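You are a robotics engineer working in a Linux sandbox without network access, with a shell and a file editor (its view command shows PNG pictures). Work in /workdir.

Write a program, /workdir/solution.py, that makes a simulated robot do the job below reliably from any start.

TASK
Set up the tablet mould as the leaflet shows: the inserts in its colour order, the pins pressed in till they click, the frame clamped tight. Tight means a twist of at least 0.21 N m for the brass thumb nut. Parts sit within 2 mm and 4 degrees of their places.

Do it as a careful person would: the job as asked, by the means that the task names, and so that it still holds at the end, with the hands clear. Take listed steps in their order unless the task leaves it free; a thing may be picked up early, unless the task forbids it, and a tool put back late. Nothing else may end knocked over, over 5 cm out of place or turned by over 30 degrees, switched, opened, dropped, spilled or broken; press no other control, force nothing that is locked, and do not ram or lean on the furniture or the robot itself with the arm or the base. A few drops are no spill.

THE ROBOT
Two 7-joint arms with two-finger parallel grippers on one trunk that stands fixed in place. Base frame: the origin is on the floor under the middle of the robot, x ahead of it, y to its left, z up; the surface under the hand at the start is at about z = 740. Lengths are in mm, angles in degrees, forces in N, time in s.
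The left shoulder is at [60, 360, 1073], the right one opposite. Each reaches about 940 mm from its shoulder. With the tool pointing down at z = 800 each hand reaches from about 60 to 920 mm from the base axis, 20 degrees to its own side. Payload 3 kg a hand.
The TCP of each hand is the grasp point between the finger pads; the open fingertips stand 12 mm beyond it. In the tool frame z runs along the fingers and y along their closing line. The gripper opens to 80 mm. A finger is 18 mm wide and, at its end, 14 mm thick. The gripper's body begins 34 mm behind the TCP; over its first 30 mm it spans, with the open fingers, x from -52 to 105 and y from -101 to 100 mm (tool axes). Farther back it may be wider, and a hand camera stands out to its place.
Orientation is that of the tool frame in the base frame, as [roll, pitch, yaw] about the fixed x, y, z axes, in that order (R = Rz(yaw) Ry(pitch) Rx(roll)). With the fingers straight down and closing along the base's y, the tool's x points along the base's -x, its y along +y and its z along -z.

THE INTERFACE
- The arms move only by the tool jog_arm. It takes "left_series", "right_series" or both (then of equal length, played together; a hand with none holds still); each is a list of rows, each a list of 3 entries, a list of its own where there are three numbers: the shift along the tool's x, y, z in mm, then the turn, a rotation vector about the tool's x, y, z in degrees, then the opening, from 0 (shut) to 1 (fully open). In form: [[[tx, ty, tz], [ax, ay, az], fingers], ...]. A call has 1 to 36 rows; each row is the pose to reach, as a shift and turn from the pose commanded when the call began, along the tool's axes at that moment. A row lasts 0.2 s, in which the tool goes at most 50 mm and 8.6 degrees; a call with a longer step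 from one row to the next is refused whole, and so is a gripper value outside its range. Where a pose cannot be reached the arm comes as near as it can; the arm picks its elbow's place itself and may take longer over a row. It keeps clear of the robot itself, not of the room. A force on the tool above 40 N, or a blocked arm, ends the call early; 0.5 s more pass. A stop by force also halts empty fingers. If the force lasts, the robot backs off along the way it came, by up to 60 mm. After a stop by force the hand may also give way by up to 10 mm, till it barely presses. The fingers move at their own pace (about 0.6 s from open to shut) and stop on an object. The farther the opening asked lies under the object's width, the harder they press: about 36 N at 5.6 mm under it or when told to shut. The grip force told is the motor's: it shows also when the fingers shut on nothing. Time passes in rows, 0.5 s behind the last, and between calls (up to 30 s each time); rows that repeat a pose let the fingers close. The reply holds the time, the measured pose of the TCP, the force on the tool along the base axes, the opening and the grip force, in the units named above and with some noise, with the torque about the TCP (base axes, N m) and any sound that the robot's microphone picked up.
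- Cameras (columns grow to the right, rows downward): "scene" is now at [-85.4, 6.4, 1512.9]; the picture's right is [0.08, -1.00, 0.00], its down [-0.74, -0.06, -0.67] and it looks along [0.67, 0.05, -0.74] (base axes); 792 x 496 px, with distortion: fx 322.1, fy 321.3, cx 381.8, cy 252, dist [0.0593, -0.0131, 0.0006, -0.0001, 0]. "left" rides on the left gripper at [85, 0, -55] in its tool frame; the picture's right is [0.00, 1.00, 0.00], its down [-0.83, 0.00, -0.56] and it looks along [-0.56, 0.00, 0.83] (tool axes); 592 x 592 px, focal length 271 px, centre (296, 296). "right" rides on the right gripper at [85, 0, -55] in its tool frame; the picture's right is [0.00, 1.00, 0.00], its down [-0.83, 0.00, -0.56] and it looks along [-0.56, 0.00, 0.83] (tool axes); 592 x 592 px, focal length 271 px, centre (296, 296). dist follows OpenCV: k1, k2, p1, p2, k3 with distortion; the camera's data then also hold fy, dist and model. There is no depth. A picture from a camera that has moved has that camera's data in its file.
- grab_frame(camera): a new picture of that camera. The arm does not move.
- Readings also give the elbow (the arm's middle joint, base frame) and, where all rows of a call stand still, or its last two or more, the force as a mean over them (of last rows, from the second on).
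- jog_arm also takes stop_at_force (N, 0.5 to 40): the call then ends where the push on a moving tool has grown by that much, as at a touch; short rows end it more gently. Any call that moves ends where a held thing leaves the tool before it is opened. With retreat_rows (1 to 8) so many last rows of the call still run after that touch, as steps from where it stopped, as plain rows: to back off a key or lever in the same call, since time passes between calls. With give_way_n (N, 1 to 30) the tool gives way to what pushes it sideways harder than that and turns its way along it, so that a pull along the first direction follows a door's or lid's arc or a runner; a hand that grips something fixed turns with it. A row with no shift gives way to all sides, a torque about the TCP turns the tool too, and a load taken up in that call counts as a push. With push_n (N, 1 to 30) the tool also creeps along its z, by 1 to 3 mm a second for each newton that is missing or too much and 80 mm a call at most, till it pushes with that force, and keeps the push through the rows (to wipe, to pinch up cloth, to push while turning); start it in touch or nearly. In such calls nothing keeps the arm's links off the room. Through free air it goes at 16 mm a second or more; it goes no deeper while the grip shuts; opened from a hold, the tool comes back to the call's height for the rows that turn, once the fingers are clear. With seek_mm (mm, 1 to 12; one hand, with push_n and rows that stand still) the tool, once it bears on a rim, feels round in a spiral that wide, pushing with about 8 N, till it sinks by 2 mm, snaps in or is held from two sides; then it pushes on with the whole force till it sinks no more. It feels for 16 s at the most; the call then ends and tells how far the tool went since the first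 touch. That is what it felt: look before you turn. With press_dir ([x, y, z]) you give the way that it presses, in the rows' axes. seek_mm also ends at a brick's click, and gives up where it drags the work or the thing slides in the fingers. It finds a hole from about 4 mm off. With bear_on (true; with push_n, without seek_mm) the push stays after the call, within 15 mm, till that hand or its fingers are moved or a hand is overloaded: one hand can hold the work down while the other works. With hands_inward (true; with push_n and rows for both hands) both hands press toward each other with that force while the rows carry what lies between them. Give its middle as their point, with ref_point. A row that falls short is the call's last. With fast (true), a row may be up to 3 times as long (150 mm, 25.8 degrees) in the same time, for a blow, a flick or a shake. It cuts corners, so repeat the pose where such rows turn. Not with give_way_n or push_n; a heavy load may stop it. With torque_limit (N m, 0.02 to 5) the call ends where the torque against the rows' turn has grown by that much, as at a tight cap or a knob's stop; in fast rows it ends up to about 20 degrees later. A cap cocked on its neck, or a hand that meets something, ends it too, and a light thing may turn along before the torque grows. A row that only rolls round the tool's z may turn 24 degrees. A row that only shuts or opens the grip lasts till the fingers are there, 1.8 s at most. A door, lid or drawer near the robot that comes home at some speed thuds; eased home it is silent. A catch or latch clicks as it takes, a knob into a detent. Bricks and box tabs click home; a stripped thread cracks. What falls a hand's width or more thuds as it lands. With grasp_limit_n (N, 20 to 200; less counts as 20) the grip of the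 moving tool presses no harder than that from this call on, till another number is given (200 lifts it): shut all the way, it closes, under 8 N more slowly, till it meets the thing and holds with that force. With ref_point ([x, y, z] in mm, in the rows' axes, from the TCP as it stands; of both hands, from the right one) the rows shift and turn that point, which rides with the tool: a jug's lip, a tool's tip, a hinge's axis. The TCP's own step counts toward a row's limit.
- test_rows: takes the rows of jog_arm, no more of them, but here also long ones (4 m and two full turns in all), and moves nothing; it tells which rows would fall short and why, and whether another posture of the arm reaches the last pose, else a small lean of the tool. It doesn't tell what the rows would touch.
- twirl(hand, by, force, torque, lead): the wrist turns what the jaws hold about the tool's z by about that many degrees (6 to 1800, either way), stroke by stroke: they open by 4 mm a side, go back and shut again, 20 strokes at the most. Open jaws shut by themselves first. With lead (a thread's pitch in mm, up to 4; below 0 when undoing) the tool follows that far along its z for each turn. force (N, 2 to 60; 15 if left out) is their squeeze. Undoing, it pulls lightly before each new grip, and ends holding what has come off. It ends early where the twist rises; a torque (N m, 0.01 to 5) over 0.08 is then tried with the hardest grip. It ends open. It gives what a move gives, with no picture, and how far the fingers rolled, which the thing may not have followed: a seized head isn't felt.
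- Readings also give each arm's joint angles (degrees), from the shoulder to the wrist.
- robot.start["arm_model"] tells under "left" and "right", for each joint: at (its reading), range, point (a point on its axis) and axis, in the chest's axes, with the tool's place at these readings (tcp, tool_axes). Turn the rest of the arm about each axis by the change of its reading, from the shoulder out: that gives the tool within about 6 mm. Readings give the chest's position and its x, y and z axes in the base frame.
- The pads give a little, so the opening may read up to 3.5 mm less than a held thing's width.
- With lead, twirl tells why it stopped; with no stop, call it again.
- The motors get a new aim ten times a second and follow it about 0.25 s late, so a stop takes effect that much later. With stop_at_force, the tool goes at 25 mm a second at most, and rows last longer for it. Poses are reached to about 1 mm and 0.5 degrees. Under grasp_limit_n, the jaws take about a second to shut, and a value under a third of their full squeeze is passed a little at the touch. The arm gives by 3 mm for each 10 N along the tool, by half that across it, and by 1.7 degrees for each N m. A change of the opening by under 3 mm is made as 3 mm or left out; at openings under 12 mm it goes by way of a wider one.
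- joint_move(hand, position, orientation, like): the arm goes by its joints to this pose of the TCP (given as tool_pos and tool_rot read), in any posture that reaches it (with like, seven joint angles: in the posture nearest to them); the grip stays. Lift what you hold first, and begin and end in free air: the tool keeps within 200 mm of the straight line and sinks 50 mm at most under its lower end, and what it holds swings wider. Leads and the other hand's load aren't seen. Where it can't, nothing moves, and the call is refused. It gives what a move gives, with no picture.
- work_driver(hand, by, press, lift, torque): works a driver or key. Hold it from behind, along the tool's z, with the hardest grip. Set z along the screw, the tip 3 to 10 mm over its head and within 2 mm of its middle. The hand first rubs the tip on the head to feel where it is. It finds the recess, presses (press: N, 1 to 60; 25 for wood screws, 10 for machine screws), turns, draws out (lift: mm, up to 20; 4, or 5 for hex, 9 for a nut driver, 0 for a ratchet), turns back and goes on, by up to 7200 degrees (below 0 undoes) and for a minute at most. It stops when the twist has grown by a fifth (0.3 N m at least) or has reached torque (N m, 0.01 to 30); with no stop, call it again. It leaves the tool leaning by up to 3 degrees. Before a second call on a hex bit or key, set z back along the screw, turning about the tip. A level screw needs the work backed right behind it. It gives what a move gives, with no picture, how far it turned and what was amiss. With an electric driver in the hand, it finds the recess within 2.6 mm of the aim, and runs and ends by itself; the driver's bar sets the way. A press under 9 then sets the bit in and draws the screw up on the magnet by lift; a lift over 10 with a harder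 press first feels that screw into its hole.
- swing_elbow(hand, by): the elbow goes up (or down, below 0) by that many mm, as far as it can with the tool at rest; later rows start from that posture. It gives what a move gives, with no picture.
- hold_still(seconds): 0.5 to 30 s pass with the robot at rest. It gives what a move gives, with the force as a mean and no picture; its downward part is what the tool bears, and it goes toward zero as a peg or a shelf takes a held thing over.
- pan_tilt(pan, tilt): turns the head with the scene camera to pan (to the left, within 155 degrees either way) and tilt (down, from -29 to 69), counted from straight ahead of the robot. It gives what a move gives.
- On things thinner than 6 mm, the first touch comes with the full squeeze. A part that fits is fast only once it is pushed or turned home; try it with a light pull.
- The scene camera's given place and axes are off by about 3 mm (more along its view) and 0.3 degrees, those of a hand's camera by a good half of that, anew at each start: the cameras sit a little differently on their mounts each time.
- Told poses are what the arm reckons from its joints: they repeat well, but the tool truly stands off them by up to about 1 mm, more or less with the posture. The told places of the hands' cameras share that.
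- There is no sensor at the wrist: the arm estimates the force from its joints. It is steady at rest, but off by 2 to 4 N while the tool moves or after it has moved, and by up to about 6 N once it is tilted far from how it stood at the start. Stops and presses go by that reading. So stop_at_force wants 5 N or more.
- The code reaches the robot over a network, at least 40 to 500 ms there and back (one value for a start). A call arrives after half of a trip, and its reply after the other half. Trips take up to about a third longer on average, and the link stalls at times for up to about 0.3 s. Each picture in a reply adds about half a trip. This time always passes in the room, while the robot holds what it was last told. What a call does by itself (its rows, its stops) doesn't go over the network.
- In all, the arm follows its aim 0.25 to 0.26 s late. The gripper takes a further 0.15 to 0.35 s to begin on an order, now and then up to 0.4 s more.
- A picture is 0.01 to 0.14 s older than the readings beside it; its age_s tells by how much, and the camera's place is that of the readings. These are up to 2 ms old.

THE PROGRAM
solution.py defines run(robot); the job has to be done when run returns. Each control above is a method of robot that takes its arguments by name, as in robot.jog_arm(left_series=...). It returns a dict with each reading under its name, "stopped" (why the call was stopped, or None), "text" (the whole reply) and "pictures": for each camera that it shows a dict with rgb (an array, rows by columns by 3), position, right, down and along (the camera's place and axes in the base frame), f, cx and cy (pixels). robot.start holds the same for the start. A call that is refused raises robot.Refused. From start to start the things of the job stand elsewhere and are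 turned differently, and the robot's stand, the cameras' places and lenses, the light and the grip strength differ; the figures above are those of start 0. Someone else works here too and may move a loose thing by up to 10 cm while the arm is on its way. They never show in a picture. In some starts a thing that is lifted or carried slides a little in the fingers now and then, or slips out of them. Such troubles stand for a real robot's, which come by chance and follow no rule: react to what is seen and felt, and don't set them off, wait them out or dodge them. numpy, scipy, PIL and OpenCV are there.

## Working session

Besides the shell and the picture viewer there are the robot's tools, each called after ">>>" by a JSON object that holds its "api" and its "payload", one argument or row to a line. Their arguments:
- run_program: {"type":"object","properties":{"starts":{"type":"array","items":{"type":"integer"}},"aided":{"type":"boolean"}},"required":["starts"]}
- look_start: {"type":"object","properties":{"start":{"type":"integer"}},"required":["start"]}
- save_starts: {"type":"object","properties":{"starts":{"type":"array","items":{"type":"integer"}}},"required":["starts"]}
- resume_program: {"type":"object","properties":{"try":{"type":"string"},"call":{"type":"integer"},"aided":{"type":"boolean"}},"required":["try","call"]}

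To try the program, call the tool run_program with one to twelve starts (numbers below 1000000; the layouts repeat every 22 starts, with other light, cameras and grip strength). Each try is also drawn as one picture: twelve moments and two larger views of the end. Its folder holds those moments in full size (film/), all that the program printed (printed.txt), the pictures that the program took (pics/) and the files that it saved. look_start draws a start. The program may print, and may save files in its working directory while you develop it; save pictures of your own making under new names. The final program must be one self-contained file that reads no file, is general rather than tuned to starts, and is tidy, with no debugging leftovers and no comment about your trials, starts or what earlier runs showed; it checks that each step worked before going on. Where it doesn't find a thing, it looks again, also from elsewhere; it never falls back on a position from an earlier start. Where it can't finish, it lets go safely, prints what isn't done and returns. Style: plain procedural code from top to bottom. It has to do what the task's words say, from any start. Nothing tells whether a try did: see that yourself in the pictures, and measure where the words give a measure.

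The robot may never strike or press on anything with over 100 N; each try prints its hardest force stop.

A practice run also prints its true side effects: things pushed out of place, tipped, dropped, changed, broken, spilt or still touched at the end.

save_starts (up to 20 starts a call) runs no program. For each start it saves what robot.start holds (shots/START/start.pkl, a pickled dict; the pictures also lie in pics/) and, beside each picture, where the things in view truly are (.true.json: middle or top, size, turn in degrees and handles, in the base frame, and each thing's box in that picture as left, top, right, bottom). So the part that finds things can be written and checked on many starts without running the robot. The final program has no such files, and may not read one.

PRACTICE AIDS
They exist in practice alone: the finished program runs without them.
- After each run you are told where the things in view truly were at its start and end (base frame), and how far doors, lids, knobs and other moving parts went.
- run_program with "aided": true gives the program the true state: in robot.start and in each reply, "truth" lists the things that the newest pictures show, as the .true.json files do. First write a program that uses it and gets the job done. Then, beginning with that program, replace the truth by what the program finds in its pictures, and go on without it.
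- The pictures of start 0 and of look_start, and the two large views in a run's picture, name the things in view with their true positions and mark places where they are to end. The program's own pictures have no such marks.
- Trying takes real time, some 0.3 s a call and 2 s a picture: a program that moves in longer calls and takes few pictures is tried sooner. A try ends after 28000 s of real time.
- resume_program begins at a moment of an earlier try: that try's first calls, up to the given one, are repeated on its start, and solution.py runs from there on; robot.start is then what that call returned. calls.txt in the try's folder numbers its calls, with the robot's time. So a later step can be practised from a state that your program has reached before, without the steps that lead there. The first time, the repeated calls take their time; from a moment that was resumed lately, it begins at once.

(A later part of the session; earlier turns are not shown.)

```bash
cd /workdir/dev; cat p5.py; cat dbg.py
```

```text
# ---------------------------------------------------------------- putting parts in their places

def seat_poses(hand, held, seats, room):
    """The ways for a hand to bring what it holds to one of these seats: cost, pose and number, easiest first."""
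    ways = []
    for n, seat in enumerate(seats):
        p, R = hand_for(seat, held)
        cost = strain(hand, p, R)
        if hand in state['held']:
            cost += norm(rotvec(pose(hand)[1].T @ R)) / 100
        width = held['width'] - 8 * (held['width'] > 48)
        if cost < np.inf and body_clear(room, p, R) and finger_room(room, p, R, width, width + 5, 0) > -2:
            ways.append((cost, p, R, n))
    return sorted(ways, key=lambda found: found[0])


def seat_pose(hand, held, seats, room):
    return next((found[:3] for found in seat_poses(hand, held, seats, room)), None)


def spun(seat, axis, step):
    """A seat in all the turns about one of its axes that are the same to it."""
    return [dict(seat, R=seat['R'] @ turn(axis, angle)) for angle in range(0, 360, step)]


def able_hands(p):
    """The hands that reach a place when they lean outward."""
    return [hand for hand in SIDE if spare_reach(hand, p, attitude(0, 25)) > 10]


def line_up(hand, seats, height):
    """Bring a held part over its seat and measure both in one picture. Gives the hand's pose at the seat."""
    for _ in range(4):
        for _, p, R, n in seat_poses(hand, state['held'][hand], seats(), height_map()):
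            if in_reach(hand, (p + height * UP, R), (p, R)):
                break
        else:
            raise RuntimeError(f"{name_of(state['held'][hand])} does not reach its place as it is held")
        if norm((pose(hand)[0] - p)[:2]) > 30:
            travel(hand, p + height * UP, R)
        move(hand, (p + height * UP, R))
        view = look(hand)
        measure_hold(hand, [view])
        if not locate(state['carrier'], [masked(view, [held_thing(hand)])]):
            raise RuntimeError('the carrier is no longer where it was')
        q, S = hand_for(seats()[n], state['held'][hand])
        if norm(q - p) < 5 and norm(rotvec(S.T @ R)) < 5:
            return q, S
    raise RuntimeError(f"{name_of(state['held'][hand])} cannot be lined up")


def press_on(hand, top, R, opening, force):
    """Press on a place with the fingertips. Gives how far above it they stay and what was heard."""
    p, R = touch_pose(top, R)
    rise(hand, p[2] + 16)
    state['opening'][hand] = opening
    if norm((pose(hand)[0] - p)[:2]) > 20:
        travel(hand, p + 16 * UP, R)
    move(hand, (p + 16 * UP, R))
    set_fingers(hand, opening)
    z, heard = push_down(hand, force, 14)
    rise(hand, p[2] + 45)
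    return z - p[2], heard


def presser(top):
    """A hand and an attitude for pressing on a place of the mould."""
    hand = nearest_hand(top)
    park(OTHER[hand])
    yaw = (heading(state['carrier']['R'][:, 0]) + 90) % 180 - 90
    lean = next((lean for lean in range(0, 30, 5) if spare_reach(hand, top, attitude(yaw, lean)) > 20), 30)
    return hand, attitude(yaw, lean)


def inspect(hand, part, slack):
    """Look at a part on the mould from two sides. Gives it as seen, and the views."""
    views = [look_at(hand, part['p'], swing * SIDE[hand]) for swing in (-25, 25)]
    return fit(part, views, slack), views


def press_insert(k, colour, hand, R, opening):
    """Press an insert into its pocket and look at it; tells whether it sits right."""
    carrier = state['carrier']
    for force in (18, 28):
        gap, _ = press_on(hand, points(insert_seat(carrier, k, colour), [0, 0, 9]), R, opening, force)
        if gap < 1:
            break
    seen, views = inspect(hand, insert_seat(carrier, k, colour), (3, 3, 1, 3, 3, 4))
    locate(carrier, [masked(view, [seen]) for view in views])
    seat = insert_seat(carrier, k, colour)
    if (gap > 2 or not sure(seen) or norm((seen['p'] - seat['p'])[:2]) > 4.5
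            or norm(rotvec(right_way(seen, views)['R'].T @ seat['R'])) > 4):
        return False
    forget(loose('insert', colour))
    carrier['filled'][k] = colour
    return True


def set_insert(k, colour):
    carrier, room = state['carrier'], height_map()

    def seats():
        return [insert_seat(carrier, k, colour)]

    if any(norm(insert['p'] - seats()[0]['p']) < 10 for insert in loose('insert', colour)):
        if press_insert(k, colour, *presser(seats()[0]['p']), 40):
            return
    hand = fetch('insert', colour, lambda hand, held: seat_pose(hand, held, seats(), room), able_hands(seats()[0]['p']))
    p, R = line_up(hand, seats, 50)
    move(hand, (p + 11 * UP, R), step=15, within=EXACT)
    z, _ = push_down(hand, 9, 10)
    if z > p[2] + 3.2:
        z, _ = push_down(hand, 14, seek_mm=3)
    if z > p[2] + 4:
        raise RuntimeError(f'the {colour} insert does not go into its pocket')
    size = state['held'][hand]['size']
    let_go(hand, 1 if size < 60 else 3)
    if not press_insert(k, colour, hand, R, size - 12):
        raise RuntimeError(f'the {colour} insert does not sit right')


def meeting(giver, pin):
    """Cost and pose for a hand to offer a pin head first, or None if its hold on the pin does not allow it."""
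    angle = np.degrees(np.arccos(pin['R'][2, 0]))
    if abs(pin['R'][1, 0]) > 0.3 or not (3 < pin['station'][0] < 16 and 80 < angle < 113):
        return None
    lean, side = 15 + angle / 2, SIDE[giver]
    R = attitude(-90 * side, lean) if pin['R'][0, 0] > 0 else attitude(90 * side, -lean)
    return abs(angle - 91) / 2.5, meeting_place(giver, 875), R


def hand_over(giver):
    """Pass a pin from the hand that holds its shank to the other, which takes it by the head."""
    def taker_pose(pin):
        R = attitude(90 * SIDE[giver], 60)
        R = matrix(swing_onto(R @ turn('y', 30)[:, 2], pin['R'][:, 0])) @ R
        return points(pin, [-20, 0, 0]) - 3 * R[:, 2], R

    offer = meeting(giver, state['held'][giver])
    if not offer:
        raise RuntimeError('the pin lies askew in the fingers')
    travel(giver, *offer[1:])
    taker = pass_on(giver, (-20, 0, 0), 15, taker_pose)
    p, R = pose(giver)
    sideways = min((R @ turn('z', roll) for roll in (60, -60)), key=lambda S: strain(giver, p, S))
    move(giver, (p, sideways))
    measure_hold(taker, [look(taker), hide_fingers(look(giver), taker)])
    park(giver)
    return taker


def set_pin():
    carrier = state['carrier']
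    free = [k for k in range(4) if k not in carrier['pinned']]
    givers = [OTHER[hand] for k in free for hand in able_hands(pin_seat(carrier, k)['p'] + 20 * UP)]
    hand = hand_over(fetch('pin', 'red', lambda hand, held: meeting(hand, held) if hand in givers else None, givers))
    k = min(free, key=lambda k: -SIDE[hand] * pin_seat(carrier, k)['p'][1])
    # The hand's camera cannot tell well how far away the tip is, so further tries go along its line of sight.
    for farther in (0, 3.5, -3.5, 7, -7):
        p, R = line_up(hand, lambda: spun(pin_seat(carrier, k), 'x', 10), 55)
        p = p + farther * np.cross(UP, R[:, 1])
        move(hand, (p + 30 * UP, R), step=15, within=EXACT)
        z, heard = push_down(hand, 25, seek_mm=4)
        if z < p[2] + 6 or 'snap' in heard:
            break
        rise(hand, p[2] + 55)
    else:
        raise RuntimeError('the pin does not find its hole')
    let_go(hand, 8)
    carrier['pinned'].append(k)
    rise(hand, p[2] + 45)
    if 'snap' in heard:
        state['clicked'].add(k)


def press_pin(k):
    """Make sure that a pin stands in its hole and is home."""
    carrier = state['carrier']
    hand, R = presser(pin_seat(carrier, k)['p'])
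    seen, views = inspect(hand, pin_seat(carrier, k), (1, 1, 6, 2, 2, 1))
    locate(carrier, views)
    seat = pin_seat(carrier, k)
    if seen['match'] < 0.45 or norm((seen['p'] - seat['p'])[:2]) > 4:
        carrier['pinned'].remove(k)
        state['clicked'].discard(k)
        raise RuntimeError('a pin does not stand in its hole')
    if k in state['clicked'] and seen['p'][2] < seat['p'][2] + 2.5:
        return
    gap, heard = press_on(hand, points(seat, [-PIN_TIP, 0, 0]), R, 0, 28)
    if gap > 2.5 and 'snap' not in heard:
        raise RuntimeError('a pin does not click home')
    state['clicked'].add(k)


def check_frame(hand):
    """Tells whether the frame lies on the inserts with the studs through its holes."""
    carrier = state['carrier']
    park(OTHER[hand])
    seen, views = inspect(hand, dict(carrier, framed=True), (3, 3, 3, 2, 2, 3))
    if not sure(seen) or abs(seen['p'][2] - carrier['p'][2]) > 4 or norm(seen['R'][:2, 2]) > 0.03:
        return False
    forget(loose('frame'))
    carrier['framed'] = True
    locate(carrier, views)
    return True


def set_frame():
    carrier, room = state['carrier'], height_map()

    def seats():
        return spun(frame_seat(carrier), 'z', 180)

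    def use(hand, held):
        return seat_pose(hand, held, seats(), room) if held['station'][1] == 0 else None

    if any(norm(frame['p'] - seats()[0]['p']) < 10 for frame in loose('frame')) and check_frame(nearest_hand(carrier['p'])):
        return
    hand = fetch('frame', None, use, able_hands(carrier['p']))
    for yaw in (0, 0.5, -0.5):
        p, R = line_up(hand, seats, 60)
        R = turn('z', yaw) @ R
        move(hand, (p + 30 * UP, R), step=15, within=EXACT)
        follow(hand, way(hand, [(p, R)], 2), stop_at_force=10)
        if pose(hand)[0][2] > p[2] + 4:
            push_down(hand, 10, seek_mm=2)
        if pose(hand)[0][2] < p[2] + 4:
            break
        rise(hand, p[2] + 60)
    else:
        raise RuntimeError('the frame does not go over the studs')
    let_go(hand, 3)
    rise(hand)
    if not check_frame(hand):
        raise RuntimeError('the frame does not sit right')


# ---------------------------------------------------------------- the nuts

PITCH = 1.25
# Greatest angle, squeeze and torque; a tight nut has to take 0.21 N m.
RUN_DOWN = (1800, 25, 0.32)
SNUG = (520, 12, 0.06)
TIGHT = ((360, 40, 0.32), (900, 40, 0.26))


def upright_hand(top, room):
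    """The hand that can stand upright over a stud and turn about it, or None."""
    hand = nearest_hand(top)
    if spare_reach(hand, top, DOWN) > 12 and all(body_clear(room, top, attitude(yaw)) for yaw in range(0, 360, 20)):
        return hand
    return None


def draw_near(k):
    """Draw the mould by a stud until a hand can work on that stud."""
    carrier, room = state['carrier'], height_map()
    for _ in range(3):
        top = stud_top(carrier, k)
        if upright_hand(top, room):
            return
        hand = nearest_hand(top)
        park(OTHER[hand])
        R = attitude(heading(from_shoulder(hand, top)) / 2, 25)
        if not locate(carrier, [look_at(hand, top)]):
            raise RuntimeError('the carrier is no longer where it was')
        top = stud_top(carrier, k)
        pull = next((d for d in range(5, 60, 5) if upright_hand(top - [d - 4, 0, 0], room)), 60)
        p, R = touch_pose(top - 10 * UP, R)
        state['opening'][hand] = 24
        travel(hand, p + 25 * UP, R)
        if not lower(hand, p, R) or not 5 < set_fingers(hand, 0) < 10:
            raise RuntimeError('the stud was missed')
        follow(hand, way(hand, [(p - [pull, 0, 0], R)], 4))
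        set_fingers(hand, 24)
        rise(hand)
        find_carrier()
        room = height_map()
    raise RuntimeError('a stud stays out of reach')


def twirl(hand, most, squeeze, torque, stops=1):
    """Screw a nut down by this angle at most; tells whether the torque was reached so many times."""
    angle = 0
    while stops and angle < most - 30:
        reply = command('twirl', hand=hand, by=min(most - angle, 900), lead=PITCH, torque=torque, force=squeeze)
        state['opening'][hand] = reply[hand + '_gripper_width']
        reached = 'torque asked' in str(reply['stopped'])
        stops -= reached
        angle += max(abs(reply.get('fingers rolled', 0)), 0 if reached else 60)
    return not stops


def start_nut(k):
    """Set a nut on its stud and run it down until it just bears on the frame."""
    carrier = state['carrier']
    draw_near(k)
    room = height_map()
    worker = upright_hand(stud_top(carrier, k), room)

    def seats():
        return spun(nut_seat(carrier, k, 7), 'z', 15)

    def use(hand, held):
        return seat_pose(hand, held, seats(), room) if hand == worker and held['R'][2, 2] < -0.998 else None

    hand = fetch('nut', 'brass', use, [worker])
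    p, R = line_up(hand, seats, 45)
    if R[2, 2] > -0.995:
        raise RuntimeError('the nut lies askew in the fingers')
    move(hand, (p + 10 * UP, R), step=15, within=EXACT)
    z, _ = push_down(hand, 8, 10)
    if z > p[2] + 3.5:
        z, _ = push_down(hand, 8, seek_mm=3)
    if z > p[2] + 3.5:
        raise RuntimeError('the nut does not find its stud')
    state['held'].pop(hand)
    twirl(hand, *RUN_DOWN)
    twirl(hand, *SNUG, stops=4)
    rise(hand, p[2] + 45)
    seen, _ = inspect(hand, nut_seat(carrier, k, 3), (2, 2, 5, 1, 1, 1))
    if seen['match'] < 0.4 or seen['p'][2] > nut_seat(carrier, k, 5)['p'][2]:
        raise RuntimeError('the nut does not take the thread')
    carrier['nuts'].append(k)


def tighten(k):
    """Turn a nut until it takes the torque."""
    carrier = state['carrier']
    hand = nearest_hand(stud_top(carrier, k))
    park(OTHER[hand])
    state['opening'][hand] = 44
    top = stud_top(carrier, k)
    R = attitude(wrist_middle(hand, top, DOWN) + 45 * SIDE[hand])
    travel(hand, top + 50 * UP, R)
    view = look(hand)
    locate(carrier, [view])
    seen = fit(nut_seat(carrier, k, 2), [view], (1, 1, 4, 0.5, 0.5, 0.1))
    if seen['match'] < 0.35:
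        carrier['nuts'].remove(k)
        raise RuntimeError('a nut is not on its stud')
    home = nut_seat(carrier, k)['p']
    p = at_height((home + seen['p']) / 2, home[2] + 8)
    move(hand, (p + 20 * UP, R), step=15, within=EXACT)
    if not lower(hand, p, R):
        raise RuntimeError('something is in the way of a nut')
    tight = any(twirl(hand, *stage) for stage in TIGHT)
    rise(hand, p[2] + 45)
    if not tight:
        raise RuntimeError('a nut does not come tight')


# ---------------------------------------------------------------- the job

SHIFTS = ((0, 0, 0), (40, -50, 12), (-10, 50, -12), (70, 20, 0))


def read_leaflet():
    """The colour order, once two looks at the leaflet agree on it."""
    carrier, readings = state['carrier'], []
    hand = nearest_hand(carrier['p'])
    park(OTHER[hand])
    for x, y, z in ((-110, -60, 930), (-110, 30, 910), (-70, -20, 960), (-140, 90, 900), (-140, -120, 900), (-60, 60, 920)):
        travel(hand, at_height(carrier['p'] + [x, y, 0], z), attitude(0, 30))
        order = read_order(look(hand), carrier)
        if order and order in readings:
            state['order'] = order
            return
        readings.append(order)
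    raise RuntimeError('the leaflet cannot be read')


def free_hands():
    """Get both hands out of the work and lay down what they still hold."""
    for hand in sorted(SIDE, key=lambda hand: hand in state['held']):
        if state['opening'][hand] == 0:
            width = set_fingers(hand, 0)
            if width < 2:
                state['held'].pop(hand, None)
            if hand not in state['held']:
                set_fingers(hand, width + 14)
        p, R = pose(hand)
        if R[2, 2] > -0.7:
            move(hand, (p - 50 * R[:, 2], R), step=15)
        rise(hand)
    for hand in list(state['held']):
        lay_down(hand, hand)


def attempt(step, *arguments, tries=6):
    """Do a step; after a mishap free the hands, find everything anew and try again."""
    for n in range(tries):
        try:
            if n:
                free_hands()
                survey(SHIFTS[n % len(SHIFTS)])
            return step(*arguments)
        except (RuntimeError, state['robot'].Refused) as trouble:
            print(f'Trouble: {trouble}')
            if n == tries - 1:
                raise


def find_parts():
    if 'span' not in state:
        survey(SHIFTS[0])


def pin_step():
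    carrier = state['carrier']
    if set(carrier['pinned']) == state['pressed']:
        set_pin()
    k = carrier['pinned'][-1]
    press_pin(k)
    state['pressed'].add(k)


def nut_step(k, finish):
    if k not in state['carrier']['nuts']:
        start_nut(k)
    if finish:
        tighten(k)


def run(robot):
    carrier = dict(lying('carrier', (700, 80), 0), match=0, filled={}, pinned=[], framed=False, nuts=[])
    state.update(robot=robot, reply=robot.start, opening={'left': 80, 'right': 80}, gain={}, mount={}, held={},
                 carrier=carrier, loose=[], leads=[], tried=[], clicked=set(), pressed=set())
    state['first views'] = [make_view(robot.start['pictures'][hand], hand, *pose(hand), 80) for hand in SIDE]
    remaining = ['the inserts', 'the pins', 'the frame', 'the nuts']
    try:
        attempt(find_parts)
        attempt(read_leaflet)
        for k, colour in enumerate(state['order']):
            attempt(set_insert, k, colour)
        remaining.pop(0)
        for _ in POCKETS:
            attempt(pin_step)
        remaining.pop(0)
        attempt(set_frame)
        remaining.pop(0)
        for k in range(2):
            attempt(draw_near, k)
        for k in range(2):
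            attempt(nut_step, k, False)
        for k in (0, 1, 0, 1):
            attempt(nut_step, k, True)
        remaining.pop(0)
    except (RuntimeError, robot.Refused):
        print('Not done:', ', '.join(remaining))
    try:
        free_hands()
        for hand in SIDE:
            park(hand)
    except (RuntimeError, robot.Refused) as trouble:
        print(f'The hands could not be cleared: {trouble}')
    if not remaining:
        print('The mould is set up:', ', '.join(state['order']))


# ================= debug
import pickle as _pk, time as _tm, copy as _cp, sys as _sys, traceback as _tb
np.set_printoptions(precision=1, suppress=True, linewidth=200)
_L = {'n': 0, 'truth': [], 'looks': [], 'depth': 0, 'f': None, 't': 0}
_NAMES={'carrier':('carrier',None),'clamp':('frame',None),'pin block':('block','wood'),'arched':('insert','pink'),'pointed':('insert','blue'),'oval':('insert','green'),'oblong':('insert','purple'),'thumb nut':('nut','brass'),'core pin':('pin','red')}
def _log(*a):
    if _L['f'] is None: _L['f'] = open('log.txt', 'w')
    print('%4d %6.1f' % (_L['n'], _L['t']), '  ' * _L['depth'], *a, file=_L['f'], flush=True)
def _err(t):
    if t is None: return 'None'
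    s = '%s%s h%.0f s%.0f m%.2f' % (t['kind'], t['p'], heading(t['R'][:, 0]), np.degrees(np.arcsin(np.clip(t['R'][2, 0], -1, 1))), t.get('match', 0))
    if t['kind'] != 'pin' and t['R'][2, 2] < 0.99: s += ' T%.0f' % np.degrees(np.arccos(max(t['R'][2, 2], -1)))
    c = []
    for u in _L['truth'] or []:
        for k, (kind, col) in _NAMES.items():
            if 'yaw' in u and k in u['name'] and 'leaflet' not in u['name'] and kind == t['kind'] and col == t['colour']:
                p = np.array(u['centre'], float)
                if kind == 'carrier': p[2] -= 16
                c.append((norm(p - t['p']), p, u))
    if c:
        d, p, u = min(c, key=lambda x: x[0])
        s += ' ERR%s' % (t['p'] - p)
        if t['kind'] == 'pin': s += ' tilt%s' % u['tilt']
        else: s += ' dy%.1f tilt%s' % ((heading(t['R'][:, 0]) - u['yaw']) % 180 - 90, u['tilt'])
    return s
class _Robot:
    def __init__(s, r): s.r = r; s.start = r.start; s.Refused = r.Refused
    def __getattr__(s, name):
        def f(**kw):
            _L['n'] += 1
            try: r = getattr(s.r, name)(**kw)
            except s.r.Refused as e:
                _log('REFUSED', name, e); raise
            _L['t'] = r.get('time_s', _L['t'])
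            opts = {k: v for k, v in kw.items() if 'series' not in k and k != 'press_dir'}
            if name == 'grab_frame':
                _L['truth'] = r.get('truth'); h = kw['camera']
                m = {k: v for k, v in r['pictures'][h].items() if k != 'rgb'}
                fr = _sys._getframe(); callers = []
                while fr: callers.append(fr.f_code.co_name); fr = fr.f_back
                _L['looks'].append(dict(m, n=_L['n'], cam=h, tool=pose(h), other=pose(OTHER[h]), opening=state['reply'][h + '_gripper_width'], truth=_L['truth'], callers=callers,
                                        state=_cp.deepcopy({k: state[k] for k in ('held', 'carrier', 'loose', 'mount', 'gain', 'clutter') if k in state}), reply={k: v for k, v in state['reply'].items() if k not in ('pictures', 'text', 'truth')}))
                _pk.dump(_L['looks'], open('looks.pkl', 'wb'))
                _log('pic', h)
            elif name == 'test_rows':
                if 'fall short' in r['text']: _log('test_rows', r['text'][:200].replace('\n', ' '))
            else:
                h = kw.get('hand') or ('left' if 'left_series' in kw else 'right')
                t, y = tilt_and_yaw(turn('z', r[h + '_tool_rot'][2]) @ turn('y', r[h + '_tool_rot'][1]) @ turn('x', r[h + '_tool_rot'][0]))
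                if name == 'joint_move': _log('joints', state['reply'][h + '_joint angles'], r[h + '_joint angles'])
                ex = {k: r[k] for k in r if k in ('heard', 'fingers rolled', 'strokes') or 'first touch' in k}
                _log('.', name[:3], h[0], len(kw.get(h + '_series', '')), np.array(r[h + '_tool_pos']), 'y%.1f t%.1f' % (y, norm(t)), 'F', np.array(r[h + '_contact_force']), 'w', r[h + '_gripper_width'], opts or '', ex or '', (r['stopped'] or '')[:150], ('Tz %s' % r[h + '_ft_torque'][2]) if name == 'twirl' else '')
            return r
        return f
def _wrap(name, after=None, before=None):
    f = globals()[name]
    def g(*a, **k):
        if before: _log(name, before(*a))
        _L['depth'] += bool(before); t0 = _tm.process_time()
        try: r = f(*a, **k)
        except Exception as e:
            _log('!!', name, repr(e)[:150]); raise
        finally: _L['depth'] -= bool(before)
        if after: _log('=', name, after(r, *a), 'cpu%.1f' % (_tm.process_time() - t0))
        return r
    globals()[name] = g
def _g(g):
    if not g: return 'NONE'
    t, y = tilt_and_yaw(g['R'])
    return f"{g['hand']} {g['p']} cost {g['cost']:.1f} st {g['held']['station']} op {g['opening']:.0f} tilt {norm(t):.0f} yaw {y:.0f} " + ('direct' if g['goal'] else 'RELAY')
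def _sv(r, *a):
    _pk.dump((state['surroundings'][::4, ::4], state['table'][::4, ::4]), open('map.pkl', 'wb'))
    return '\n        '.join([str(state['mount'])] + [_err(t) for t in [state['carrier']] + state['loose']])
_wrap('survey', _sv, lambda *a: a)
_wrap('close_look', lambda r, *a: _err(r), lambda h, t: (h, _err(t)))
_wrap('locate', lambda r, t, v, *a: (r, _err(t), '%.2f' % match(t, v)))
_wrap('measure_hold', lambda r, h, v: (_err(held_thing(h)), state['held'][h]['p']))
_wrap('find_carrier', lambda r: _err(state['carrier']))
_wrap('choose', lambda r, *a: _g(r))
_wrap('inspect', lambda r, *a: _err(r[0]))
_wrap('press_on', lambda r, *a: r, lambda *a: '')
_wrap('line_up', lambda r, *a: r[0], lambda *a: '')
_wrap('read_order', lambda r, *a: r)
_wrap('cavity_lead', lambda r, *a: '%.2f' % r)
_wrap('hole_lead', lambda r, *a: '%.2f' % r)
_wrap('tighten', lambda r, *a: r, lambda *a: a)
for _n in ('take', 'lay_down', 'hand_over', 'turn_over', 'follow_leads', 'drag', 'clear_around', 'free_hands', 'set_pin', 'set_frame'): _wrap(_n, None, lambda *a: '')
for _n in ('set_insert', 'press_pin', 'start_nut', 'draw_near'): _wrap(_n, None, lambda *a: a)
_run = run
def run(robot):
    try: _run(_Robot(robot))
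    except Exception:
        _log(_tb.format_exc()); print(_tb.format_exc()[-600:])
    print('t', _L['t'], 'calls', _L['n'], 'pics', len(_L['looks']))
```

```bash
cd /workdir/dev; cat p1.py
```

```text
"""Set up the tablet mould: inserts, core pins, clamp frame, thumb nuts.

Lengths are in mm and angles in degrees. A thing is a dict with its kind, its
centre p and its axes R in the base frame. Things are found by fitting their
outlines to the pictures of the hand cameras.
"""
import heapq
import itertools

import cv2
import numpy as np

TABLE = 740.0
UP = np.array([0.0, 0.0, 1.0])
SIDE = {'left': 1, 'right': -1}
OTHER = {'left': 'right', 'right': 'left'}
# Hue and saturation against a grey table.
TINT = {'red': (8, 0.6), 'pink': (-9, 0.36), 'blue': (206, 0.36), 'green': (109, 0.3),
        'purple': (273, 0.25), 'brass': (41, 0.5), 'wood': (31, 0.36)}
COLOURS = ('pink', 'blue', 'green', 'purple')

# Length, width and height. The x axis of an insert or the carrier points to the pin holes,
# that of a pin from its head to its tip.
SIZE = {'carrier': (99, 335, 22), 'frame': (86, 326, 10), 'block': (45, 160, 20),
        'insert': (74, 52, 18), 'nut': (28, 28, 16), 'pin': (52, 15, 15)}
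POCKETS = (102, 34, -34, -102)
POCKET_DEPTH = 8
HOLE = 18
STUDS = (152, -152)
# Heights above the middle of the carrier.
STUD_TOP = 44
PIN_SEAT = 21

# The camera on a hand, in the tool frame.
CAMERA = np.array([85.0, 0.0, -55.0])
CAMERA_PITCH = 34.1

state = {}


# ---------------------------------------------------------------- geometry

def matrix(vector):
    return cv2.Rodrigues(np.radians(np.array(vector, float)))[0]


def rotvec(R):
    return np.degrees(cv2.Rodrigues(R)[0][:, 0])


def turn(axis, angle):
    return matrix([angle * (name == axis) for name in 'xyz'])


def swing_onto(a, b):
    """The shortest turn from one direction to another, as a rotation vector."""
    axis = np.cross(a, b)
    return axis / max(norm(axis), 1e-9) * np.degrees(np.arctan2(norm(axis), np.dot(a, b)))


def norm(v):
    return np.linalg.norm(v, axis=-1)


def heading(v):
    return np.degrees(np.arctan2(v[1], v[0]))


def wrap(angle):
    return (angle + 180) % 360 - 180


def at_height(p, z):
    return np.array([p[0], p[1], z])


def grid(*axes):
    return np.stack(np.meshgrid(*axes, indexing='ij'), -1).astype(float)


def points(thing, local):
    return thing['p'] + np.asarray(local, float) @ thing['R'].T


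def lying(kind, xy, yaw, colour=None, rest=np.eye(3)):
    """A thing that lies on the table, upright unless it is turned by rest."""
    return {'kind': kind, 'colour': colour, 'R': turn('z', yaw) @ rest,
            'p': np.array([xy[0], xy[1], TABLE + abs(rest[2]) @ SIZE[kind] / 2])}


def oblong(length, width, y=0.0, corner=0.0):
    """Corners of a rectangle, anticlockwise, with points along its sides."""
    a, b = length / 2, width / 2
    ends = np.array([[a, corner - b], [a, b - corner], [a - corner, b], [corner - a, b],
                     [-a, b - corner], [-a, corner - b], [corner - a, -b], [a - corner, -b]])
    sides = [np.linspace(p, q, int(np.ceil(norm(q - p) / 20)), endpoint=False)
             for p, q in zip(ends, np.roll(ends, -1, 0))]
    return np.vstack(sides) + [0, y]


def ring(radius, count, x=0.0, y=0.0):
    angle = (np.arange(count) + 0.5) * 2 * np.pi / count
    return np.stack([x + radius * np.cos(angle), y + radius * np.sin(angle)], -1)


def level(loop, z):
    return np.column_stack([loop, np.broadcast_to(z, len(loop))])


def prism(loop, low, high):
    return np.vstack([level(loop, low), level(loop, high)])


OUTLINE = {'carrier': oblong(99.5, 335, corner=3), 'frame': oblong(86, 326, corner=3),
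           'block': oblong(45, 160, corner=2), 'insert': oblong(74, 52, corner=1.5),
           'nut': ring(13.6, 20)}
WINDOWS = [oblong(66.5, 46, y)[::-1] for y in POCKETS]
RIMS = [oblong(77.5, 56, y)[::-1] for y in POCKETS]
PIN_HEAD = prism(ring(7.5, 20), -26, -12)[:, [2, 0, 1]]
PIN_STEM = ((-10, 13, 4.5), (15, 25, 3.0))
PIN_TIP = 26
NUT = np.vstack([prism(OUTLINE['nut'], -4, 8), level(ring(8, 12), -8)])
# Edges of one open finger pad as the hand's camera sees them, in the tool frame.
PAD = np.array([[[9.1, 48.5, 9.1], [9.1, 41, 9.1]], [[-8.3, 39.7, -1], [-8.3, 39.7, -5]],
                [[-8.3, 41, -5.8], [-8.3, 47, -5.8]], [[9.1, 49.1, -4.4], [9.1, 49.1, 8]]])
PADS = np.vstack([PAD, PAD[:, ::-1] * [1, -1, 1]])


# ---------------------------------------------------------------- pictures

def project(view, P):
    d = (P - view['C']) @ view['M'].T
    return view['c'] + view['f'] * d[..., :2] / np.maximum(d[..., 2:], 1.0)


def rays(view, uv):
    d = (np.asarray(uv, float) - view['c']) / view['f']
    return np.concatenate([d, np.ones_like(d[..., :1])], -1) @ view['M']


def on_plane(view, uv, z):
    d = rays(view, uv)
    return view['C'] + d * (z - view['C'][2]) / np.minimum(d[..., 2:], -0.01)


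def sample(image, uv):
    """Values of an image at a list or a table of pixels; 0 outside."""
    table = np.atleast_2d(np.clip(uv[..., 0], -9, 9999)), np.atleast_2d(np.clip(uv[..., 1], -9, 9999))
    values = cv2.remap(image, table[0].astype(np.float32), table[1].astype(np.float32), cv2.INTER_LINEAR)
    return values.reshape(uv.shape[:-1] + image.shape[2:])


def hide(view, solid):
    hull = cv2.convexHull(np.clip(project(view, solid), -5000, 5000).astype(np.int32))
    cv2.fillConvexPoly(view['free'], hull, 0)
    cv2.polylines(view['free'], [hull], True, 0, 5)


def make_view(picture, hand, p, R, opening):
    """A picture with its camera, balanced to a grey table, and the pixels that the hand leaves free."""
    image = cv2.GaussianBlur(picture['rgb'].astype(np.float32), (0, 0), 0.8)
    view = {'hand': hand, 'p': p, 'R': R, 'f': picture['f'], 'channels': {},
            'c': np.array([picture['cx'], picture['cy']]) - 0.5,
            'C': p + R @ (CAMERA + state['mount'].get(hand, 0)),
            'M': (R @ turn('y', -CAMERA_PITCH) @ turn('z', 90)).T,
            'free': np.zeros(image.shape[:2], np.float32)}
    view['free'][4:500, 4:-4] = 1
    for side in (1, -1):
        for y, z in (((-1, 15), (-10, 10)), ((5, 21), (-20, 0)), ((7, 28), (-40, -18))):
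            hide(view, points(view, grid((-11, 11), side * (opening / 2 + np.array(y)), z).reshape(-1, 3)))
    if hand not in state['gain']:
        state['gain'][hand] = 128 / table_colour(view, image)
    view['image'] = image * state['gain'][hand].astype(np.float32)
    return view


def table_colour(view, image):
    """The most common grey in the working area."""
    uv = project(view, grid(np.arange(520, 800, 5), np.arange(-400, 400, 5), [TABLE]).reshape(-1, 3))
    rgb = sample(image, uv)[sample(view['free'], uv) > 0.9]
    rgb = rgb[(np.ptp(rgb, axis=1) < 0.25 * rgb.max(1)) & (rgb.max(1) > 60)]
    warmth = np.log(rgb[:, 0] / rgb[:, 2])
    mode = np.percentile(warmth, 30)
    for _ in range(5):
        near = abs(warmth - mode) < 0.025
        mode = warmth[near].mean()
    return np.median(rgb[near], 0)


def channel(view, name):
    """How light or dark each pixel is, or how strongly it shows a named colour."""
    if name not in view['channels']:
        r, g, b = cv2.split(view['image'])
        if name in TINT:
            hue, saturation = TINT[name]
            chroma = (r - (g + b) / 2 + 0.866j * (g - b)) * np.exp(-1j * np.radians(hue)) / saturation
            values = np.maximum(chroma.real - 1.5 * abs(chroma.imag), 0) * 6 / np.sqrt(view['image'].max(2) + 15)
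        else:
            values = (r + g + b) / (-3 if name == 'dark' else 3)
        view['channels'][name] = values.astype(np.float32)
    return view['channels'][name]


def coloured(view, name, share):
    """Mask of the pixels that have at least this share of a colour's saturation."""
    return (channel(view, name) > share * 6 * np.sqrt(view['image'].max(2) + 15)) & (view['free'] > 0)


def blobs(mask, least=6):
    count, labels, stats, _ = cv2.connectedComponentsWithStats(mask.astype(np.uint8))
    return [np.argwhere(labels == k)[:, ::-1].astype(float) for k in range(1, count) if stats[k, 4] >= least]


# ---------------------------------------------------------------- outlines and their fit

def closed(loop):
    return loop, np.roll(loop, -1, 0)


def hull_edges(view, solid):
    order = cv2.convexHull(project(view, solid).astype(np.float32), clockwise=True, returnPoints=False)
    return closed(solid[order[:, 0]])


def wall_edges(thing, view, loop):
    """Silhouette of upright walls: the foot of those that face the camera, the top of the others."""
    a, b = closed(loop)
    along, eye = b - a, ((view['C'] - thing['p']) @ thing['R'])[:2] - a
    z = np.sign(along[:, 0] * eye[:, 1] - along[:, 1] * eye[:, 0]) * SIZE[thing['kind']][2] / 2
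    return points(thing, level(a, z)), points(thing, level(b, z))


def pin_axes(pin, view):
    side = np.cross(view['C'] - pin['p'], pin['R'][:, 0])
    return pin['R'][:, 0], side / norm(side)


def stem_slant(pin, view):
    """The angle between a pin's axis and the streaks of light on its stem, and how clear they are."""
    axis, side = pin_axes(pin, view)
    slant, clear = 0.0, 1.0
    for start, end, radius in PIN_STEM:
        at = grid(np.arange(start, end, 0.5), np.arange(-radius - 1, radius + 1.1, 0.5))
        uv = project(view, pin['p'] + at @ np.array([axis, side]))
        along, across = np.gradient(sample(channel(view, 'light'), uv))
        seen = (sample(view['free'], uv) > 0.9) & (sample(channel(view, 'red'), uv) < 8)
        weight = seen * across / (np.hypot(along, across) + 4) * (abs(along) < 0.6 * abs(across) + 1)
        slant, clear = slant - (weight * along).sum(), clear + (weight * across).sum()
    return np.degrees(slant / clear), clear


def edges(thing, view):
    """The edges that a thing shows: (starts, ends), channel, whether the channel falls outward."""
    kind = thing['kind']
    if kind == 'pad':
        return [((points(thing, PADS[:, 0]), points(thing, PADS[:, 1])), 'dark', True)]
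    if kind == 'pin':
        axis, side = pin_axes(thing, view)
        lines = np.array([[thing['p'] + axis * s + side * r * sign for s in (a, b)]
                          for a, b, r in PIN_STEM for sign in (1, -1)])
        return [(hull_edges(view, points(thing, PIN_HEAD)), 'red', True),
                ((lines[:, 0], lines[:, 1]), 'light', False)]
    top = SIZE[kind][2] / 2
    if kind == 'frame':
        return [(wall_edges(thing, view, loop), 'dark', True) for loop in [OUTLINE[kind]] + WINDOWS]
    if kind == 'nut':
        facing = np.sign((view['C'] - thing['p']) @ thing['R'][:, 2])
        hole = points(thing, level(ring(4.1, 12), facing * top))
        return [(hull_edges(view, points(thing, NUT)), 'brass', True), (hull_edges(view, hole), 'dark', True)]
    if kind != 'carrier':
        shape = prism(OUTLINE[kind], -top, top) * thing.get('squash', 1)
        return [(hull_edges(view, points(thing, shape)), thing['colour'], True)]
    if thing['framed']:
        frame = frame_seat(thing)
        A, B = wall_edges(frame, view, OUTLINE['frame'])
        upper = A[:, 2] > frame['p'][2]
        found = [((A[upper], B[upper]), 'dark', True)]
        found += [(wall_edges(frame, view, WINDOWS[k])[::-1], colour, True) for k, colour in thing['filled'].items()]
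        studs = [prism(ring(4, 12, 0, y), STUD_TOP - 12, STUD_TOP) for k, y in enumerate(STUDS) if k not in thing['nuts']]
        return found + [(hull_edges(view, points(thing, stud)), 'light', True) for stud in studs]
    found = [(closed(points(thing, level(OUTLINE[kind], top))), 'light', True)]
    for k, y in enumerate(POCKETS):
        if k in thing['filled']:
            shape = prism(OUTLINE['insert'] + [0, y], top - 2, top - POCKET_DEPTH + SIZE['insert'][2])
            found.append((hull_edges(view, points(thing, shape)), thing['filled'][k], True))
        else:
            A, B = wall_edges(thing, view, RIMS[k])
            upper = A[:, 2] > thing['p'][2]
            hole = level(ring(3.1, 12, HOLE, y), top - POCKET_DEPTH - 1.5)
            found += [((A[upper], B[upper]), 'light', False), (closed(points(thing, hole)), 'dark', True)]
    return found


def behind(parts, view, P):
    """Which points are hidden by one of these parts without belonging to it."""
    hidden = np.zeros(len(P), bool)
    for part in parts:
        half = np.array(SIZE[part['kind']]) / 2 + 0.5
        eye, ends = (view['C'] - part['p']) @ part['R'], (P - part['p']) @ part['R']
        t = (np.array([[-half], [half]]) - eye) / (ends - eye + 1e-9)
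        hidden |= (t.min(0).max(1) < np.minimum(t.max(0).min(1), 1)) & (abs(ends) > half).any(1)
    return hidden


def probe(thing, view, reach, rough=True):
    """Points on the visible edges, their normals in the picture, and the contrast across them."""
    steps = np.arange(-reach - 1, reach + 1.01, 0.5)
    found, parts = [], seated_parts(thing) if thing['kind'] == 'carrier' else []
    for (A, B), name, signed in edges(thing, view):
        if not (signed or rough):
            continue
        along = project(view, B) - project(view, A)
        length = np.clip(norm(along), 1e-6, 90)
        ends = np.cumsum(length)
        at = np.arange(1, length.sum(), 2.5)
        k = np.searchsorted(ends, at)
        P = B[k] + (A - B)[k] * ((ends[k] - at) / length[k])[:, None]
        shown = ~behind(parts, view, P)
        P, k = P[shown], k[shown]
        if len(P) == 0:
            continue
        normal = along[k, ::-1] * [-1, 1] / np.maximum(norm(along[k]), 1e-6)[:, None]
        across = project(view, P)[:, None] + steps[:, None] * normal[:, None]
        seen = sample(view['free'], across).min(1) > 0.9
        values = sample(channel(view, name), across)
        fall = (values[:, :-4] - values[:, 4:]) / (16 if name == 'light' else 32)
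        found.append((P[seen], normal[seen], (fall if signed else abs(fall))[seen], seen))
    return [np.concatenate(part) for part in zip(*found)] if found else None


def match(thing, views):
    """Share of a thing's visible outline that the pictures confirm; 0 if little of it is in view."""
    hits = []
    for view in views:
        found = probe(thing, view, 0.5)
        if found and (found[3].mean() > 0.3 or found[3].sum() > 150):
            hits.append(np.clip(found[2].max(1), 0, 1))
    return np.concatenate(hits).mean() if hits else 0.0


FLAT = (50, 50, 0.3, 0.05, 0.05, 50)


def fit(thing, views, slack=FLAT, reaches=(8, 6, 4, 3, 2, 2), axes=None):
    """Move a thing onto its edges in the pictures.

    slack tells how far it may be off along and about the axes given, or else the upright axes
    that head as it does; reaches how many pixels away each round looks for the edges.
    """
    thing, moved = dict(thing), np.zeros(6)
    axes = turn('z', heading(thing['R'][:, 0])) if axes is None else axes
    strictness = np.kron(np.eye(2), thing['R'].T @ axes) / slack
    stiffness = strictness @ strictness.T
    for reach in reaches:
        H, g = stiffness.copy(), -stiffness @ moved
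        for view in views:
            if thing['kind'] == 'pin':
                slant, clear = stem_slant(thing, view)
                J = np.append(np.zeros(3), np.cross(*pin_axes(thing, view)) @ thing['R'])
                H += np.outer(J, J) * clear / 8000
                g += J * slant * clear / 8000
            found = probe(thing, view, reach, rough=thing['kind'] != 'pin')
            if not found or len(found[0]) == 0:
                continue
            P, normal, fall, _ = found
            offsets = np.arange(-reach, reach + 0.01, 0.5)
            weights = np.maximum(fall * np.exp(-0.5 * (offsets / reach) ** 2), 1e-6)
            best = offsets[weights.argmax(1)]
            weights = np.maximum(fall, 1e-6) ** 3 * (abs(offsets - best[:, None]) <= 1)
            gap = weights @ offsets / weights.sum(1)
            trust = np.clip(fall.max(1), 0, 1) ** 2 / (1 + (2 * gap / reach) ** 2) ** 2 / 4
            d = (P - view['C']) @ view['M'].T
            pull = np.column_stack([normal, -(normal * d[:, :2]).sum(1) / d[:, 2]]) * view['f'] / d[:, 2:]
            pull = pull @ view['M'] @ thing['R']
            J = np.hstack([pull, np.radians(np.cross((P - thing['p']) @ thing['R'], pull))])
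            H += J.T @ (J * trust[:, None])
            g += J.T @ (gap * trust)
        step = np.linalg.solve(H, g)
        moved += step
        thing['p'] = thing['p'] + thing['R'] @ step[:3]
        thing['R'] = thing['R'] @ matrix(step[3:])
    thing['match'] = match(thing, views)
    return thing


def best_of(things):
    return max(things, key=lambda thing: thing['match'], default=None)


def scan(thing, view, yaws, size=256, cell=3.0):
    """The likeliest places of a large thing around where it is given, by correlating edge directions."""
    z = thing['p'][2] + SIZE[thing['kind']][2] / 2
    span = (np.arange(size) - size // 2) * cell
    uv = project(view, grid(thing['p'][0] + span, thing['p'][1] + span, [z])[:, :, 0])
    free = cv2.erode(sample(view['free'], uv), np.ones((3, 3))) > 0.9
    if thing['kind'] == 'carrier' and not thing['framed']:
        free &= cv2.erode(sample(channel(view, 'light'), uv), np.ones((5, 5))) > 55
    spectra, places = {}, []
    for yaw in yaws:
        total = 0
        turned = dict(thing, R=turn('z', yaw))
        kernels = {}
        for (A, B), name, signed in edges(turned, view):
            a, b = ((on_plane(view, project(view, P), z) - thing['p'])[:, :2] / cell for P in (A, B))
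            at = np.round(np.linspace(a, b, 8, endpoint=False)).astype(int) % size
            along = (b - a) @ [1, 1j]
            inward = 1j * along / np.maximum(abs(along), 1e-6)
            kernel = kernels.setdefault((name, signed), np.zeros((size, size), complex))
            np.add.at(kernel, (at[..., 0], at[..., 1]), abs(along) * inward ** (2 - signed))
        for (name, signed), kernel in kernels.items():
            if (name, signed) not in spectra:
                dx, dy = np.gradient(cv2.GaussianBlur(sample(channel(view, name), uv), (0, 0), 0.7))
                slope = (dx + 1j * dy) / (np.hypot(dx, dy) + 4) * free
                spectra[name, signed] = np.fft.fft2(slope ** (2 - signed))
            total = total + spectra[name, signed] * np.conj(np.fft.fft2(kernel))
        score = np.fft.ifft2(total).real
        i, j = np.unravel_index(score.argmax(), score.shape)
        places.append((score[i, j], dict(turned, p=thing['p'] + [span[i], span[j], 0])))
    return [place for _, place in sorted(places, key=lambda pair: -pair[0])[:4]]


# ---------------------------------------------------------------- where the parts belong

def insert_seat(carrier, k, colour):
    height = SIZE['carrier'][2] / 2 + SIZE['insert'][2] / 2 - POCKET_DEPTH
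    return {'kind': 'insert', 'colour': colour, 'R': carrier['R'], 'p': points(carrier, [0, POCKETS[k], height])}


def frame_seat(carrier):
    height = SIZE['carrier'][2] / 2 + SIZE['insert'][2] - POCKET_DEPTH + SIZE['frame'][2] / 2
    return {'kind': 'frame', 'colour': None, 'R': carrier['R'], 'p': points(carrier, [0, 0, height])}


def pin_seat(carrier, k):
    return {'kind': 'pin', 'colour': 'red', 'R': carrier['R'] @ turn('y', 90),
            'p': points(carrier, [HOLE, POCKETS[k], PIN_SEAT])}


def nut_seat(carrier, k, gap=0):
    height = (SIZE['frame'][2] + SIZE['nut'][2]) / 2 + gap
    return {'kind': 'nut', 'colour': 'brass', 'R': carrier['R'], 'p': points(frame_seat(carrier), [0, STUDS[k], height])}


def stud_top(carrier, k):
    return points(carrier, [0, STUDS[k], STUD_TOP])


def mount_error(view):
    """How far the camera sits off its told place, judged by the open finger pads."""
    view = dict(view, free=np.ones_like(view['free']))
    pads = {'kind': 'pad', 'p': view['p'], 'R': view['R']}
    starts = [dict(pads, p=points(pads, [x, y, x])) for x in (-2.5, 0, 2.5) for y in (-2.5, 0, 2.5)]
    pads = best_of(fit(start, [view], (4, 4, 4, 1e-3, 1e-3, 1e-3), (8, 6, 4, 3, 2, 2)) for start in starts)
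    return (view['p'] - pads['p']) @ view['R'], pads['match']
```

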